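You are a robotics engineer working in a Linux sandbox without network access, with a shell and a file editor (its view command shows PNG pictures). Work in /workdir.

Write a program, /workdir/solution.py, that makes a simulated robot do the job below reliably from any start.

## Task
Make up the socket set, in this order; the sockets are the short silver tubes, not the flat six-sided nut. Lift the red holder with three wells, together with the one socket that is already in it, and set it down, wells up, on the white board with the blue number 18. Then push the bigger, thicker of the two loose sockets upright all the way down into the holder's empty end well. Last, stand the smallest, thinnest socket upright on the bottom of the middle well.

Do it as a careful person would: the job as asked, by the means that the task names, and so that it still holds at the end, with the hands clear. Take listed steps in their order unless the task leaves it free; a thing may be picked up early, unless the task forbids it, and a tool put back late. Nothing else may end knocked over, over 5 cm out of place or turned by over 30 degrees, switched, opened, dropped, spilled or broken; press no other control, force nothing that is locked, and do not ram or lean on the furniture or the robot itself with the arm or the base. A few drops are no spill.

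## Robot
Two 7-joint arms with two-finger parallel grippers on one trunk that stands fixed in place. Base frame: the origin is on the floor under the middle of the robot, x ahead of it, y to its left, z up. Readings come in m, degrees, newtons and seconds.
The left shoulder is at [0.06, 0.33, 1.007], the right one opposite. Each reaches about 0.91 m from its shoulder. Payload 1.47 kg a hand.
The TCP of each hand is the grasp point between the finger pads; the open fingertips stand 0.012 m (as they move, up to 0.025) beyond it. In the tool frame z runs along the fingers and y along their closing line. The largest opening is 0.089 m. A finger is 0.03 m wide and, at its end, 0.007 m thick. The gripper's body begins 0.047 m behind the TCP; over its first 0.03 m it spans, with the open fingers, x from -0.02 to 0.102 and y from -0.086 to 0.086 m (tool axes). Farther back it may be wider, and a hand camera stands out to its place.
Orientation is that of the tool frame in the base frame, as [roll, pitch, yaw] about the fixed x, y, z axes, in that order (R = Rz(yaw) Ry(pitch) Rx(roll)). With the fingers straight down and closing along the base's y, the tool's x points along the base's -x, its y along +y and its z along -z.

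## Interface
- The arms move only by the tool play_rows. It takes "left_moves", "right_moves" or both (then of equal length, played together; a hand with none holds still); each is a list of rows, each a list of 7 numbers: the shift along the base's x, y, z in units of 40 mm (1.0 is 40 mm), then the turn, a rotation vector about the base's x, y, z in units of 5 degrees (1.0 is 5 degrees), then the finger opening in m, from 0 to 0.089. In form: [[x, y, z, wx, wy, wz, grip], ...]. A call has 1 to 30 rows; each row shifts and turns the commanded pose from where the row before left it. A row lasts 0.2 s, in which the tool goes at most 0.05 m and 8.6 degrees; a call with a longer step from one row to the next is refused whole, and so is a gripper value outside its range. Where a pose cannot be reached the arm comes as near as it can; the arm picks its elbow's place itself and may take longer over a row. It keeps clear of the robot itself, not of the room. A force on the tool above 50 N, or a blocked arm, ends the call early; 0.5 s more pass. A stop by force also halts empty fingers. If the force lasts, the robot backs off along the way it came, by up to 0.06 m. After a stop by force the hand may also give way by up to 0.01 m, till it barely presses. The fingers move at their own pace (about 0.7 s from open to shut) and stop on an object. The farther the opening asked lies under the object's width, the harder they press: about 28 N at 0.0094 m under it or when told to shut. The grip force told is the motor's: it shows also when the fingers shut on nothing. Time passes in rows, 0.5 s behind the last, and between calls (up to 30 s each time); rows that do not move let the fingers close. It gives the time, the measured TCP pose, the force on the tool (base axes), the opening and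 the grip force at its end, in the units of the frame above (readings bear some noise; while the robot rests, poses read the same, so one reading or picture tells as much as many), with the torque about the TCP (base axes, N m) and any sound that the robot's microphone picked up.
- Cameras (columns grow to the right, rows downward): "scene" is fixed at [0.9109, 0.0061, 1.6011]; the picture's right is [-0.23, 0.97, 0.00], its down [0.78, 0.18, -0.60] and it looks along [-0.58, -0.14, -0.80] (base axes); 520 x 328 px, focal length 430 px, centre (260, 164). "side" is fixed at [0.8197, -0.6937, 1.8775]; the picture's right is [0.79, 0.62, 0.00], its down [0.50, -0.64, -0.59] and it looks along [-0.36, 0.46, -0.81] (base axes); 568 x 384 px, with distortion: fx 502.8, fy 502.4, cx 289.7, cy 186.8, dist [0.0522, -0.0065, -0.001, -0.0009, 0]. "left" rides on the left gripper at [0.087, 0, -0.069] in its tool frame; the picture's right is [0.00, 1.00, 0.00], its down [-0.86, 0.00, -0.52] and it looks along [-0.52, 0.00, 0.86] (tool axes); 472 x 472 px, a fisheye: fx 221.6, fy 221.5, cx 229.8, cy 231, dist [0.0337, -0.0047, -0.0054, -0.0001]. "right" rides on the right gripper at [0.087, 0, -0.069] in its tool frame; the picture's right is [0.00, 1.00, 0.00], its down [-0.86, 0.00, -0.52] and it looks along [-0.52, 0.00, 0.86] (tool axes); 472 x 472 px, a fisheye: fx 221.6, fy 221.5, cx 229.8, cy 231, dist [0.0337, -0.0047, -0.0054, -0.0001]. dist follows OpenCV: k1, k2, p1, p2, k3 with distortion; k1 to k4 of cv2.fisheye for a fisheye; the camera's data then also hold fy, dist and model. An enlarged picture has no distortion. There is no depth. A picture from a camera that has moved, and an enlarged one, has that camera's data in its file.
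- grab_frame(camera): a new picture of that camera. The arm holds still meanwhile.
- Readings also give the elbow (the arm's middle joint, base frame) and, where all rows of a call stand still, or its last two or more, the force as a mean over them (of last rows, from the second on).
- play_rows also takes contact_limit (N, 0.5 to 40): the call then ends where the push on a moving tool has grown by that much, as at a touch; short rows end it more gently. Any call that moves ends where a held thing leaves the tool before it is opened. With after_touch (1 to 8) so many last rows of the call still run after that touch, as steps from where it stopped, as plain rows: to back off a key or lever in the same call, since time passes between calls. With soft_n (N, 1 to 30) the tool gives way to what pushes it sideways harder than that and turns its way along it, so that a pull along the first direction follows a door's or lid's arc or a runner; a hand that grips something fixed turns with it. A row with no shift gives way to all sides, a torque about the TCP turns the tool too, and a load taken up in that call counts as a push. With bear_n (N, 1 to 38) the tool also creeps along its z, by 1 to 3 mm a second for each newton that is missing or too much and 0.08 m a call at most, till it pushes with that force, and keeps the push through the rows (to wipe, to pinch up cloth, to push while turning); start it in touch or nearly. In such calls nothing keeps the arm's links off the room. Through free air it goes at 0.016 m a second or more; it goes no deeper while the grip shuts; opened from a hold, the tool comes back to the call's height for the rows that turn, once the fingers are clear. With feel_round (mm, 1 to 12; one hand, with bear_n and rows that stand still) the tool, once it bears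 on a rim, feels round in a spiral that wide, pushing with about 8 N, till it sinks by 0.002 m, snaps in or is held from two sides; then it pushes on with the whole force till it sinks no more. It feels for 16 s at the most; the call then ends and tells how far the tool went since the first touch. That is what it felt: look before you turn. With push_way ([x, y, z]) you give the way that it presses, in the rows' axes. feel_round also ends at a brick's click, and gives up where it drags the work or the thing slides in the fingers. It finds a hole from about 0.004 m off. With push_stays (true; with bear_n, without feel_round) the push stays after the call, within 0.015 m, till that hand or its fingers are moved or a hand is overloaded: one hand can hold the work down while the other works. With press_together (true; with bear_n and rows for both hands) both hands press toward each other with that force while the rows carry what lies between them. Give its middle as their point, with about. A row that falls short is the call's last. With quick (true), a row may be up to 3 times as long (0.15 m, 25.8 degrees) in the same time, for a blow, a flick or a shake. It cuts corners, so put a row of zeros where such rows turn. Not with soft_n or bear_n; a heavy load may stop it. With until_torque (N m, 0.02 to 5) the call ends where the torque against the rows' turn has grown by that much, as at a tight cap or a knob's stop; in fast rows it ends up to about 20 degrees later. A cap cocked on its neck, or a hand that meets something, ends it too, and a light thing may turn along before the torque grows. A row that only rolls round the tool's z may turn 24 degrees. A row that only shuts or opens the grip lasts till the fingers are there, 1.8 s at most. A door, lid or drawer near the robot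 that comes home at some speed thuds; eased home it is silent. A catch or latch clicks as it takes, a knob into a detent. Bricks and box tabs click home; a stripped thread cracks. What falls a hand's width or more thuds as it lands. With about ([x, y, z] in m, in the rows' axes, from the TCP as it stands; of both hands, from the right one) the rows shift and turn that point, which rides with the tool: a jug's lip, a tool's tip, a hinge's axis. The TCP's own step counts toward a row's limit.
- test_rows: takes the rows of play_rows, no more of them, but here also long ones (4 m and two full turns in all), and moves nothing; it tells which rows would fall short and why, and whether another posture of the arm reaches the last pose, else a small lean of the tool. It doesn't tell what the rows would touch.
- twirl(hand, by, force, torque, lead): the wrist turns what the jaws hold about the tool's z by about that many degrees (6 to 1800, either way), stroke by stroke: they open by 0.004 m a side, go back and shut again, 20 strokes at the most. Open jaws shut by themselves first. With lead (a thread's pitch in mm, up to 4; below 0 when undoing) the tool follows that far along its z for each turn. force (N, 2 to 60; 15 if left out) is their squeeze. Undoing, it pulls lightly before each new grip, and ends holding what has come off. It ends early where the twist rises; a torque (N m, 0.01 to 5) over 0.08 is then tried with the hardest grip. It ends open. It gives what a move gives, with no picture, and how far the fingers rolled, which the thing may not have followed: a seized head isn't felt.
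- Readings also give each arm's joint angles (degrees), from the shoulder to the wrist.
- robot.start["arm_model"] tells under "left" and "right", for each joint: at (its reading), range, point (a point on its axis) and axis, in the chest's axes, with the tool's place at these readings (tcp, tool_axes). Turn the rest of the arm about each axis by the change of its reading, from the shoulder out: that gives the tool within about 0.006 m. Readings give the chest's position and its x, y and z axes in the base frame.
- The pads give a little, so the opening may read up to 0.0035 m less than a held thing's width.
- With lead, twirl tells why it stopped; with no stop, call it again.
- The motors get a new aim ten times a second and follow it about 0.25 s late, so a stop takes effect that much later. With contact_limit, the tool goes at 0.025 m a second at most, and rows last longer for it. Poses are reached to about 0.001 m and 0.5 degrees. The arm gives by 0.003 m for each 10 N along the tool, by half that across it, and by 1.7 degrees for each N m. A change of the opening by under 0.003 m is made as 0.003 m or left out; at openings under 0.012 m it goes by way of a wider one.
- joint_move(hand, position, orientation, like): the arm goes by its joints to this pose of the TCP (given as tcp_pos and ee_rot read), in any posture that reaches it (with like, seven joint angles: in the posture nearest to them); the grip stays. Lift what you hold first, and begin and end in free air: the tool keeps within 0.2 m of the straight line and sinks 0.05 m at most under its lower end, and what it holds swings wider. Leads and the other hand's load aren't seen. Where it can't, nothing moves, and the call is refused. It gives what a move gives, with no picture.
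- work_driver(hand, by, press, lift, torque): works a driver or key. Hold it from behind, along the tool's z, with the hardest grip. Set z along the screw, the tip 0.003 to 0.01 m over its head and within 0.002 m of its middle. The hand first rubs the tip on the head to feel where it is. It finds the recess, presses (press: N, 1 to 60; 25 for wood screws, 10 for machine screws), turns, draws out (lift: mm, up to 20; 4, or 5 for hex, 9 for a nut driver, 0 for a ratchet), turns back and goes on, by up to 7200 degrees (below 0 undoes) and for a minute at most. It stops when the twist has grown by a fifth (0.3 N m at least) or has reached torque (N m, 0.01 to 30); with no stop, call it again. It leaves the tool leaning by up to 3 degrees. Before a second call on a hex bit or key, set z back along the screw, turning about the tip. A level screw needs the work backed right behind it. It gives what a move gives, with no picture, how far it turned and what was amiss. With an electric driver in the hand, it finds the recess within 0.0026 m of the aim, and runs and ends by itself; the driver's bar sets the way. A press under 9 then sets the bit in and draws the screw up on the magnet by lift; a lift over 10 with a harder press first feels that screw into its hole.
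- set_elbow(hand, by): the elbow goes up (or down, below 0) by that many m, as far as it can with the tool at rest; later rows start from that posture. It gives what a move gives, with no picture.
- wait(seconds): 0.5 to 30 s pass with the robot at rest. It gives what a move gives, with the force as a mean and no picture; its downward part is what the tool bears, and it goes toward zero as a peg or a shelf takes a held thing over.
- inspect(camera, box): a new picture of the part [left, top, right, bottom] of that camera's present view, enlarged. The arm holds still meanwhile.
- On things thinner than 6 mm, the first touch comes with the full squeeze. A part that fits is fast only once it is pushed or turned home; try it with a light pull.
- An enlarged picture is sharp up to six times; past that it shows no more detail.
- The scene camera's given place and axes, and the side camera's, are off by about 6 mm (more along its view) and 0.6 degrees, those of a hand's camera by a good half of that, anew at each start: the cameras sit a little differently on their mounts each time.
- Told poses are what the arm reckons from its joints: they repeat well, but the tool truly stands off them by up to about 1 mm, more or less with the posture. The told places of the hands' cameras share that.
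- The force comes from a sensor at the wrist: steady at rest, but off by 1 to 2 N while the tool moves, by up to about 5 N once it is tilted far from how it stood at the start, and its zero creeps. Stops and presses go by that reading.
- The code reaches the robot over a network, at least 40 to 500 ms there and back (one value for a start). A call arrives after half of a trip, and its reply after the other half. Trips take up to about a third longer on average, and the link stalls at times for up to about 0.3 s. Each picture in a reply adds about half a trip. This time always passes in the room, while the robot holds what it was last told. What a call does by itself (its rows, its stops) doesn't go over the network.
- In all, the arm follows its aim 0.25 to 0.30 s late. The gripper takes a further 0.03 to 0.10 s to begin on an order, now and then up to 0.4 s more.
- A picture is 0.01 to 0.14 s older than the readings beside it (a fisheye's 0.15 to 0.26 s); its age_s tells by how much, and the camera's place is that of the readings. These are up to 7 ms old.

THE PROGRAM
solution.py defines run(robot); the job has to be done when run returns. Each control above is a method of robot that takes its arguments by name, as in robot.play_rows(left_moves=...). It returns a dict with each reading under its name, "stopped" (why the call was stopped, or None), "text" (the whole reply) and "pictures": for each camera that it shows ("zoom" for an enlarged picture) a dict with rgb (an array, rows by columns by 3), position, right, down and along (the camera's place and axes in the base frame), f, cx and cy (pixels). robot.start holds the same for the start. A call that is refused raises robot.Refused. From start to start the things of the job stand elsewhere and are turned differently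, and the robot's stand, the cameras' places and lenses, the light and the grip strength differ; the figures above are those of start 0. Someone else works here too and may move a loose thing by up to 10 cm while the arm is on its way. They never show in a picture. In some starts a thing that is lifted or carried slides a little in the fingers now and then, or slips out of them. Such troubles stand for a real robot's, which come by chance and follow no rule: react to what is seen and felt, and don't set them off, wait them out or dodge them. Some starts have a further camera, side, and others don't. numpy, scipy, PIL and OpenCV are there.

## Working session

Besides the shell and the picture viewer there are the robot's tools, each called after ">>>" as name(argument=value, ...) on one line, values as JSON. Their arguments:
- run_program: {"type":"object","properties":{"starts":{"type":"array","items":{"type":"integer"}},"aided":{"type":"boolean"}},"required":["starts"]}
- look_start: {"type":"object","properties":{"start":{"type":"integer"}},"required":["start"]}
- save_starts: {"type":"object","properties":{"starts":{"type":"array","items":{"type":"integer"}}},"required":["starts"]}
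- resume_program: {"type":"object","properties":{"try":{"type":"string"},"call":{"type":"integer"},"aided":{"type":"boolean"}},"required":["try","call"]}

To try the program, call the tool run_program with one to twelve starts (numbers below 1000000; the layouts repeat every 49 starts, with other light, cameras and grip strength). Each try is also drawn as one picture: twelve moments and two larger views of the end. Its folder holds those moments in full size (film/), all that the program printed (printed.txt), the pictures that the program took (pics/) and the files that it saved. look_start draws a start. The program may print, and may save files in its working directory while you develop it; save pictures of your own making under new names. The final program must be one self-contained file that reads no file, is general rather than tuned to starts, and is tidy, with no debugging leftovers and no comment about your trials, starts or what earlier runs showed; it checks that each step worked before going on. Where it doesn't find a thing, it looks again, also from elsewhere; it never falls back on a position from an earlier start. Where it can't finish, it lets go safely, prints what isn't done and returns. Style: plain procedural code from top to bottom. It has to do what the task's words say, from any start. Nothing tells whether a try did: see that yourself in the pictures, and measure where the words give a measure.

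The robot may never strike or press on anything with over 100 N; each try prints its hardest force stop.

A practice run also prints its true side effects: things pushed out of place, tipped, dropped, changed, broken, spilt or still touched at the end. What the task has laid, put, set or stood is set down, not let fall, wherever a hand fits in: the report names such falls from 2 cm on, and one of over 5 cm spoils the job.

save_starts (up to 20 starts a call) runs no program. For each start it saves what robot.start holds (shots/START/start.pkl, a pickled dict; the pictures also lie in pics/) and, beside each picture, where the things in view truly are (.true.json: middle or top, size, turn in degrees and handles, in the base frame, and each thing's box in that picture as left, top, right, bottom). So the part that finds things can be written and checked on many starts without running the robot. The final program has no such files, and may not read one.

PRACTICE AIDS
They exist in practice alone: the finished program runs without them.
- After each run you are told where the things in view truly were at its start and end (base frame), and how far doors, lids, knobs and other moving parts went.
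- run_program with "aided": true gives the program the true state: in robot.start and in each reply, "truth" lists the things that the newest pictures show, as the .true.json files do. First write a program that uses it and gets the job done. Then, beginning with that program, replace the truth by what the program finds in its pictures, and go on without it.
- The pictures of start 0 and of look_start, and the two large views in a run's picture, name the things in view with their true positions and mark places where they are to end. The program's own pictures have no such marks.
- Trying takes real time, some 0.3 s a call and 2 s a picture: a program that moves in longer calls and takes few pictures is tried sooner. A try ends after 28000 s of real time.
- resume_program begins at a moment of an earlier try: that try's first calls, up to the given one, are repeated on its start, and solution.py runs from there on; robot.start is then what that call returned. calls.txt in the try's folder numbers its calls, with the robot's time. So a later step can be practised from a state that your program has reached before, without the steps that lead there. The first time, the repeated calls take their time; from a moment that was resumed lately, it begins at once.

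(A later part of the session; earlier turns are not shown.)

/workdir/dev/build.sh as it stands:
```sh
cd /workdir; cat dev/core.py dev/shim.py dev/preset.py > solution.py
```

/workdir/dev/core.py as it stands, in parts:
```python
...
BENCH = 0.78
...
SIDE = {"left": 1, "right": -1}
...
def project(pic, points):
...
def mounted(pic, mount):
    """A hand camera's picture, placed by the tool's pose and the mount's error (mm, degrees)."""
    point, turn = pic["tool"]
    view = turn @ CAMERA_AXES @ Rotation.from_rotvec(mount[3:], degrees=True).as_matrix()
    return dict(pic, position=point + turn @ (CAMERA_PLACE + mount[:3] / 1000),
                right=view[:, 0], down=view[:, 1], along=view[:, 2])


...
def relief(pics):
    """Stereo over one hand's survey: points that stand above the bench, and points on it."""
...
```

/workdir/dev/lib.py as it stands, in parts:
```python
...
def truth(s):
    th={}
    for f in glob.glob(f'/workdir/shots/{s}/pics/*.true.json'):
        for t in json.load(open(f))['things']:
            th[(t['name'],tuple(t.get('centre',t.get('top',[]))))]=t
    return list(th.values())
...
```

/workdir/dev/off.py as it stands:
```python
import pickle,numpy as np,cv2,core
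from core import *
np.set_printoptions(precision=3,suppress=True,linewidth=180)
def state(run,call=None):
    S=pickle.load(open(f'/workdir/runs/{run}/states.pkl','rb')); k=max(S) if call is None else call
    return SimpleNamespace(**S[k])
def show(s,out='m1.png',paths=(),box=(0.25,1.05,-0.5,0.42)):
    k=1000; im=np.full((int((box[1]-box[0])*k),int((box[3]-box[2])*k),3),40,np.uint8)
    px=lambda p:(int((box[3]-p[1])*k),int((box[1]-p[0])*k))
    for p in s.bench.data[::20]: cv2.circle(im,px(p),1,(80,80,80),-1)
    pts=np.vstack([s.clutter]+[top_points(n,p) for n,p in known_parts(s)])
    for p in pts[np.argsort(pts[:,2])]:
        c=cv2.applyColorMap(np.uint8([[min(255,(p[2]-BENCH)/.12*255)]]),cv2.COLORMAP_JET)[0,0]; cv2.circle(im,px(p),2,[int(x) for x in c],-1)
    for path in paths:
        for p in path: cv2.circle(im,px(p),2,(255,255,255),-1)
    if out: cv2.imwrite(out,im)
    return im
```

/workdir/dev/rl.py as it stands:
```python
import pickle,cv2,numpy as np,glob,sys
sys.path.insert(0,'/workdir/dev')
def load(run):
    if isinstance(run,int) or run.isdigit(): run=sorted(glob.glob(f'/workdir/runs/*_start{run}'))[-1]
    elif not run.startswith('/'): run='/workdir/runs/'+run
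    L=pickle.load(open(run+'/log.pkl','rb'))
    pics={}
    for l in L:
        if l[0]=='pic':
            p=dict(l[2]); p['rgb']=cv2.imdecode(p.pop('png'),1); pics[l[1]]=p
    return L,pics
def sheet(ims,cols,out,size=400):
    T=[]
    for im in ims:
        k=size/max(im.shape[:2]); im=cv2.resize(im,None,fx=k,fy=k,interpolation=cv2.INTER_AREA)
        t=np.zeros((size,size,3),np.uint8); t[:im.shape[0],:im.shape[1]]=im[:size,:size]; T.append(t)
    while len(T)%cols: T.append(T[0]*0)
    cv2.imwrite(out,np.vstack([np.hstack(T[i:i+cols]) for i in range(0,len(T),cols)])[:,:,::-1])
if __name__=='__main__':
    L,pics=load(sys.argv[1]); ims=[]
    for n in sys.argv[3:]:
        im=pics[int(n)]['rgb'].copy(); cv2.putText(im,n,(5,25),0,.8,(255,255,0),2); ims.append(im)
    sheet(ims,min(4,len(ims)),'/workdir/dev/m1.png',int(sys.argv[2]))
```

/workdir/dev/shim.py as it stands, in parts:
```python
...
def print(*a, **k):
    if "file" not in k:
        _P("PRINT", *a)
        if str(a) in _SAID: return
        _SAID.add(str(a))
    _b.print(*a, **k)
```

>>> run_program(starts=[0], aided=true)

```text
start 0: the program ran to its end; ended at 28 s after 13 calls; force stops 0; side effects: none; picture: runs/019_start0/film.png
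truly, at the start (base frame, m): socket holder middle [0.415, 0.139, 0.788], turned 145.0 degrees; number board middle [0.487, -0.271, 0.786], turned -60.0 degrees; socket middle [0.408, -0.006, 0.797], turned -176.0 degrees; near socket well top [0.438, 0.172, 0.783], turned 145.0 degrees; socket middle [0.661, -0.182, 0.797], turned 93.0 degrees; middle socket well top [0.415, 0.139, 0.783], turned 145.0 degrees; socket middle [0.392, 0.106, 0.8], turned 145.0 degrees; old spark plug middle [0.76, 0.015, 0.829], turned -90.0 degrees; nut middle [0.66, -0.13, 0.786], turned -90.0 degrees; cylinder head middle [0.76, -0.03, 0.799], turned -90.0 degrees; new spark plug middle [0.76, -0.075, 0.829], turned -90.0 degrees
truly, at the end (base frame, m): socket holder middle [0.415, 0.139, 0.788], turned 145.0 degrees; number board middle [0.487, -0.271, 0.786], turned -60.0 degrees; socket middle [0.408, -0.006, 0.797], turned -176.0 degrees; near socket well top [0.438, 0.172, 0.783], turned 145.0 degrees; socket middle [0.661, -0.182, 0.797], turned 93.0 degrees; middle socket well top [0.415, 0.139, 0.783], turned 145.0 degrees; crane boom middle [0.745, 0.763, 1.135], slid to -0.0 (shut 0.0, open 0.09)
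truly, parts that move: crane boom slides from 0 (shut) to 90 (open) mm: -0 at the start, -0 to -0 on the way, -0 at the end; battery tester contact arm turns from 0 (shut) to 100 (open) degrees: 100 at the start, 100 to 100 on the way, 100 at the end
3, 0.817]}, {'name': 'crane boom', 'centre': [0.745, 0.763, 1.135], 'moves': 'slides', 'axis': [0.0, 0.0, 1.0], 'now': -0.0, 'shut_open': [0.0, 0.09]}, {'name': 'nut', 'centre': [0.66, -0.13, 0.786], 'size': [0.025, 0.029, 0.013], 'yaw': -90.0, 'tilt': 0, 'foot_top_z': [0.78, 0.793]}]}
{'stopped': None, 'text': 'every row is in reach', 'every row is in reach': '', 'truth': [{'name': 'socket holder', 'centre': [0.415, 0.139, 0.788], 'size': [0.04, 0.12, 0.016], 'yaw': 145.0, 'tilt': 0, 'foot_top_z': [0.78, 0.796]}, {'name': 'number board', 'centre': [0.487, -0.271, 0.786], 'size': [0.2, 0.14, 0.012], 'yaw': -60.0, 'tilt': 0, 'foot_top_z': [0.78, 0.792]}, {'name': 'socket', 'centre': [0.408, -0.006, 0.797], 'size': [0.026, 0.026, 0.034], 'yaw': -176.0, 'tilt': 0, 'foot_top_z': [0.78, 0.814]}, {'name': 'near socket well', 'top': [0.438, 0.172, 0.783], 'size': [0.033, 0.033], 'yaw': 145.0}, {'name': 'socket', 'centre': [0.661, -0.182, 0.797], 'size': [0.018, 0.018, 0.034], 'yaw': 93.0, 'tilt': 0, 'foot_top_z': [0.78, 0.814]}, {'name': 'middle socket well', 'top': [0.415, 0.139, 0.783], 'size': [0.033, 0.033], 'yaw': 145.0}, {'name': 'socket', 'centre': [0.392, 0.106, 0.8], 'size': [0.025, 0.025, 0.034], 'yaw': 145.0, 'tilt': 0, 'foot_top_z': [0.783, 0.817]}, {'name': 'crane boom', 'centre': [0.745, 0.763, 1.135], 'moves': 'slides', 'axis': [0.0, 0.0, 1.0], 'now': -0.0, 'shut_open': [0.0, 0.09]}, {'name': 'nut', 'centre': [0.66, -0.13, 0.786], 'size': [0.025, 0.029, 0.013], 'yaw': -90.0, 'tilt': 0, 'foot_top_z': [0.78, 0.793]}]}
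[36.0, -0.1, -14.1, 126.9, -87.2, 7.1, 2.1] 17.9
[34.6, -0.1, -12.8, 126.8, -88.0, 6.7, -86.9] 20.6
clock: 23.5
left_tcp_pos: [0.3591, 0.5702, 1.1496]
left_ee_rot: [179.9, 0.1, 35.2]
left_contact_force: [-0.2, -0.2, 0.0]
left_moment: [0.02, -0.04, 0.0]
left_gripper_width: 0.0889
left_grip_force: 0.0
left_joint angles: [-2.6, -18.8, -28.4, 103.1, -8.7, 93.6, 5.0]
left_elbow: [0.0081, 0.353, 1.299]
right_tcp_pos: [0.4195, -0.2005, 1.1001]
right_ee_rot: [-179.8, -0.2, -0.1]
right_contact_force: [-0.1, -0.6, 0.0]
right_moment: [0.07, 0.01, -0.01]
right_gripper_width: 0.0353
right_grip_force: 0.1
right_joint angles: [-16.9, -21.8, 29.2, 113.6, 10.6, 85.6, 9.7]
right_elbow: [0.0042, -0.286, 1.2962]
chest position: [0.0, 0.0001, 1.007]
chest axes: [[1.0, 0.0, 0.0001], [0.0, 1.0, 0.0], [-0.0001, 0
Not done: setting the holder with its socket on the board; pushing the big socket down in the end well; standing the small socket in the middle well
```

```bash
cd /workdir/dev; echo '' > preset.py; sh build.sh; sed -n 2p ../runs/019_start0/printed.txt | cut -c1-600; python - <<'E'
from off import *
import rl
L,_=rl.load('019_start0'); ims=[]
for k,(_,p,(P,T)) in enumerate([l for l in L if l[0]=='shape']):
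    ax=T[:,0] if k==0 else T[:,1]
    u,v=np.meshgrid(np.arange(-.13,.13,.0004),np.arange(-.25,.04,.0004))
    px=project(p,P+u[...,None]*ax+v[...,None]*T[:,2]).astype(np.float32)
    im=cv2.remap(p['rgb'],px[...,0],px[...,1],cv2.INTER_CUBIC); im=(255*(im/255)**.6).astype(np.uint8)
    for a in range(-12,13,2):
        x=int((a/100+.13)/.0004); im[:,x]=im[:,x]*.6+np.array([0,100,0]); cv2.putText(im,str(a),(x+2,14),0,.45,(255,0,0),1)
    for a in range(-24,4,2):
        y=int((a/100+.25)/.0004); im[y]=im[y]*.6+np.array([0,100,0]); cv2.putText(im,str(a),(2,y-2),0,.45,(255,0,0),1)
    ims.append(im)
cv2.imwrite('m1.png',np.hstack(ims)[:,:,::-1])
E
```

```text
{'stopped': None, 'text': 'right hand would fall short: row 2, 3 (row 2: the arm is stretched; short by 0.116 m and 0.0 degrees; another posture of the arm reaches the last pose)', 'right hand would fall short': 'row 2, 3 (row 2: the arm is stretched; short by 0.116 m and 0.0 degrees; another posture of the arm reaches the last pose)', 'truth': [{'name': 'socket holder', 'centre': [0.415, 0.139, 0.788], 'size': [0.04, 0.12, 0.016], 'yaw': 145.0, 'tilt': 0, 'foot_top_z': [0.78, 0.796]}, {'name': 'number board', 'centre': [0.487, -0.271, 0.786], 'size': [0.2, 0.14, 0.012], 'yaw': -60.0, 'tilt': 
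```

View /workdir/dev/m1.png

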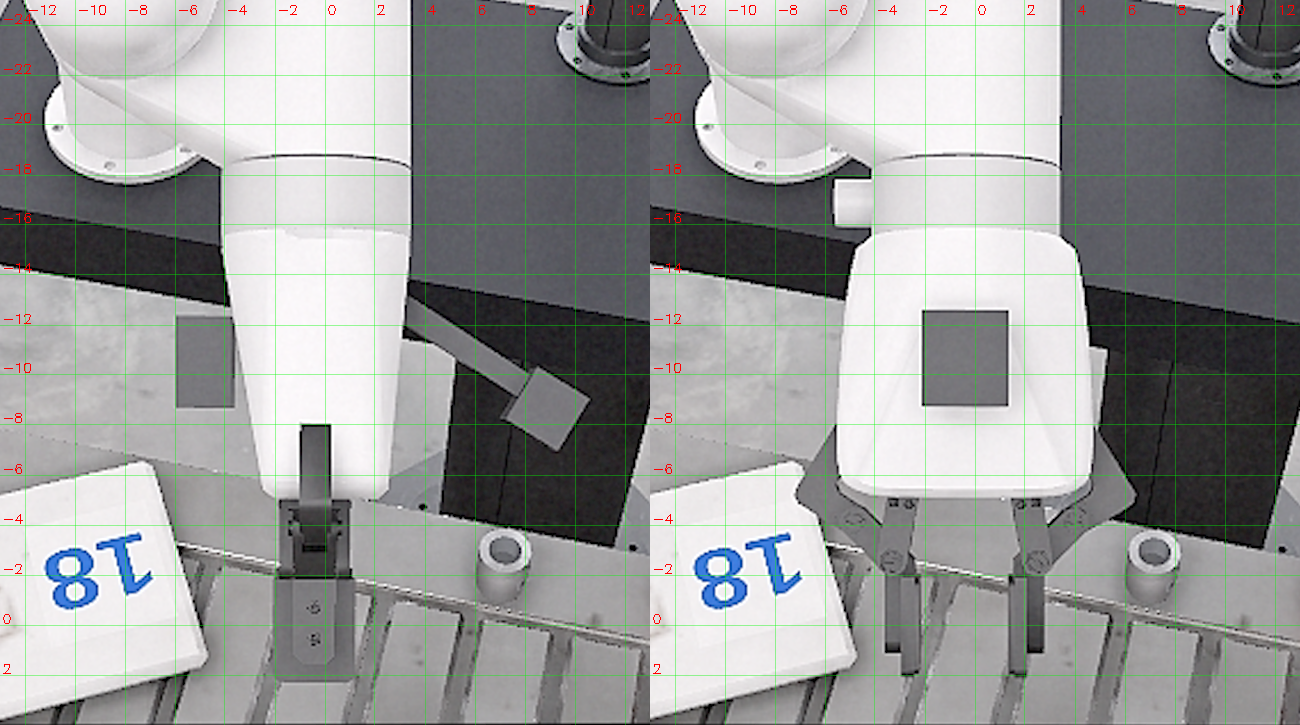

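```bash
cd /workdir/dev; cat > t11.py <<'E'
from off import *
import rl,lib,glob,os
ims=[]
for run in ['018_start13','018_start17','018_start10','018_start14','018_start20','018_start25','017_start7','017_start12','017_start15','017_start21','017_start23','012_start0']:
    f=f'cloud_{run}.pkl'
    if not os.path.exists(f):
        L,P=rl.load(run); mount=[l for l in L if l[0]=='survey'][0][3]
        lanes={h:[mounted(p,mount[h]) for p in P.values() if p['camera']==h and p.get('model')=='fisheye'][:11] for h in SIDE}
        pickle.dump([np.vstack(x) for x in zip(*(relief(l) for l in lanes.values()))],open(f,'wb'))
    cloud,level=pickle.load(open(f,'rb'))
    T=lib.truth(int(run.split('start')[1])); T=T if isinstance(T,list) else list(T.values())
    nut=[t for t in T if t['name']=='nut'][0]['centre']; c=np.array([nut[0]+.1,nut[1]+.1])
    out=[]
    for dy in(-.045,.045):
        z=np.sort(cloud[np.hypot(*(cloud[:,:2]-c-[0,dy]).T)<.012,2])[::-1]; out.append(f"{z[0]:.3f} {z[5]:.3f} n{(z>.835).sum()}")
    print(run,c,out)
    im=np.zeros((220,300,3),np.uint8)
    for p in cloud[np.argsort(cloud[:,2])]:
        u,v=int((c[1]-p[1])*1400+150),int((c[0]-p[0])*1400+110)
        if 0<=u<300 and 0<=v<220: cv2.circle(im,(u,v),1,[int(x) for x in cv2.applyColorMap(np.uint8([[min(255,(p[2]-BENCH)/.1*255)]]),cv2.COLORMAP_JET)[0,0]],-1)
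    ims.append(im)
cv2.imwrite('m1.png',np.vstack([np.hstack(ims[i:i+4]) for i in(0,4,8)]))
E
python t11.py
```

```text
Still running in the background as job /tmp/bash_jobs.1000/bd59fe0ed5ee (pid 5400).
```

View /workdir/dev/m1.png

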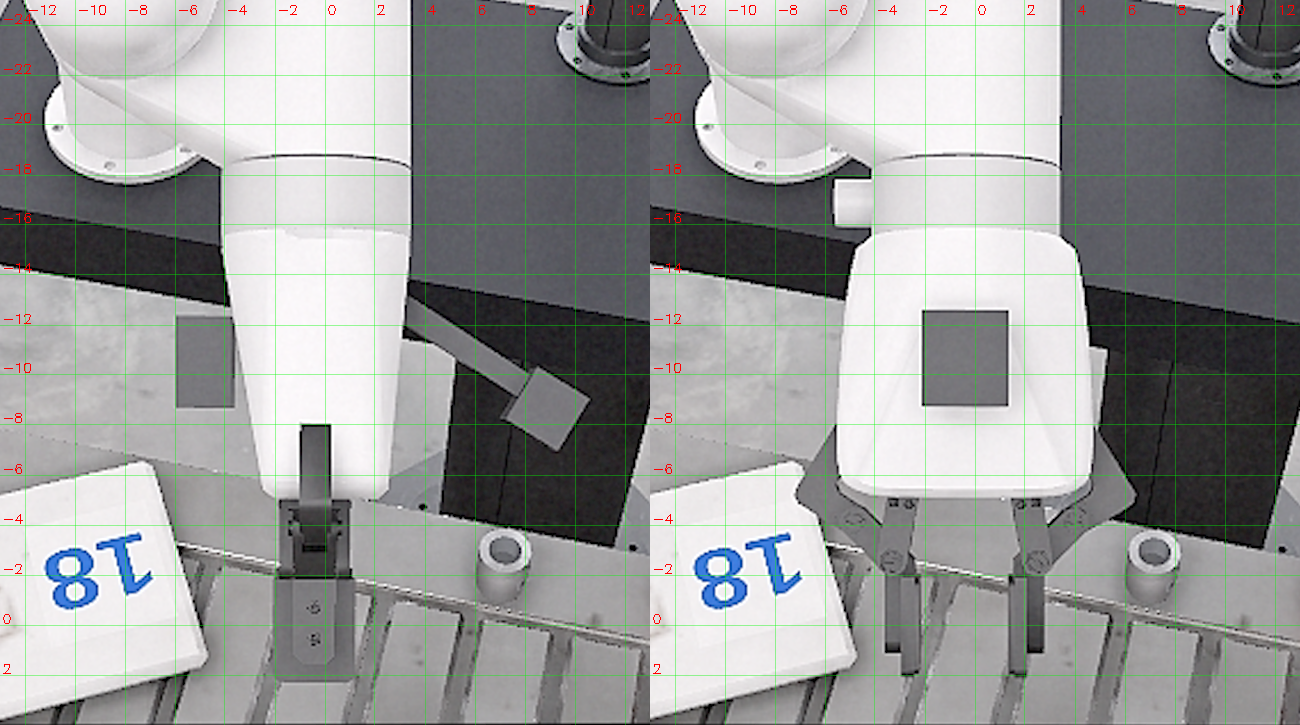

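```bash
cd /workdir/dev; cat /tmp/bash_jobs.1000/bd59fe0ed5ee/std*; ls -la cloud_*; top -bn1 | head -12 | tail -7
```

```text
-rw-r--r-- 1 agent agent 9884784 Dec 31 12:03 cloud_017_start12.pkl
-rw-r--r-- 1 agent agent 9800040 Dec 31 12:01 cloud_017_start7.pkl
-rw-r--r-- 1 agent agent 7111344 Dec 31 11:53 cloud_018_start10.pkl
-rw-r--r-- 1 agent agent 8443176 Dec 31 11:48 cloud_018_start13.pkl
-rw-r--r-- 1 agent agent 9030480 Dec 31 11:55 cloud_018_start14.pkl
-rw-r--r-- 1 agent agent 8419536 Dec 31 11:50 cloud_018_start17.pkl
-rw-r--r-- 1 agent agent 8374896 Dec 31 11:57 cloud_018_start20.pkl
-rw-r--r-- 1 agent agent 8320392 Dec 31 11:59 cloud_018_start25.pkl

  PID USER      PR  NI    VIRT    RES    SHR S  %CPU  %MEM     TIME+ COMMAND
 5403 agent     20   0 1068844 601504  56220 R  99.0  14.7  16:22.37 python3.13
    1 root      10 -10   66008  13808  10048 S   0.0   0.3   1:31.69 process_a+
    2 root      20   0       0      0      0 S   0.0   0.0   0:00.00 kthreadd
    3 root      20   0       0      0      0 S   0.0   0.0   0:00.00 pool_work+
    4 root       0 -20       0      0      0 I   0.0   0.0   0:00.00 kworker/R+
```

```bash
kill -- -$(cat /tmp/bash_jobs.1000/bd59fe0ed5ee/pid); cd /workdir/dev; python - <<'E'
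t=open('t11.py').read()
t=t.replace(",'017_start15','017_start21','017_start23','012_start0'","").replace("(0,4,8)","(0,4)")
a=t.index("    for p in cloud[np"); b=t.index("    ims.append")
t=t[:a]+'''    q=cloud[np.argsort(cloud[:,2])]; u=((c[1]-q[:,1])*1400+150).astype(int); v=((c[0]-q[:,0])*1400+110).astype(int); ok=(u>=0)&(u<300)&(v>=0)&(v<220)
    h=np.zeros((220,300),np.uint8); h[v[ok],u[ok]]=((q[ok,2]-BENCH)/.1*255).clip(0,255); im=cv2.applyColorMap(cv2.dilate(h,np.ones((3,3))),cv2.COLORMAP_JET)
'''+t[b:]
open('t11.py','w').write(t)
t=open('off.py').read()
t=t.replace("c=cv2.applyColorMap(np.uint8([[min(255,(p[2]-BENCH)/.12*255)]]),cv2.COLORMAP_JET)[0,0]","c=LUT[int(min(255,(p[2]-BENCH)/.12*255))]").replace("def state","LUT=cv2.applyColorMap(np.arange(256,dtype=np.uint8)[:,None],cv2.COLORMAP_JET)[:,0]\ndef state")
open('off.py','w').write(t)
E
python t11.py
```

```text
018_start13 [ 0.76 -0.08] ['0.864 0.864 n347', '0.871 0.871 n1603']
018_start17 [ 0.76 -0.08] ['0.864 0.864 n258', '0.868 0.868 n1649']
018_start10 [ 0.81 -0.08] ['0.864 0.864 n375', '0.871 0.871 n1933']
018_start14 [0.66 0.07] ['0.868 0.868 n639', '0.861 0.861 n162']
018_start20 [ 0.81 -0.03] ['0.864 0.861 n685', '0.871 0.871 n924']
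018_start25 [0.71 0.02] ['0.861 0.861 n1503', '0.868 0.868 n326']
017_start7 [0.71 0.02] ['0.864 0.861 n1712', '0.868 0.868 n246']
017_start12 [0.71 0.02] ['0.861 0.861 n1473', '0.868 0.864 n353']
```

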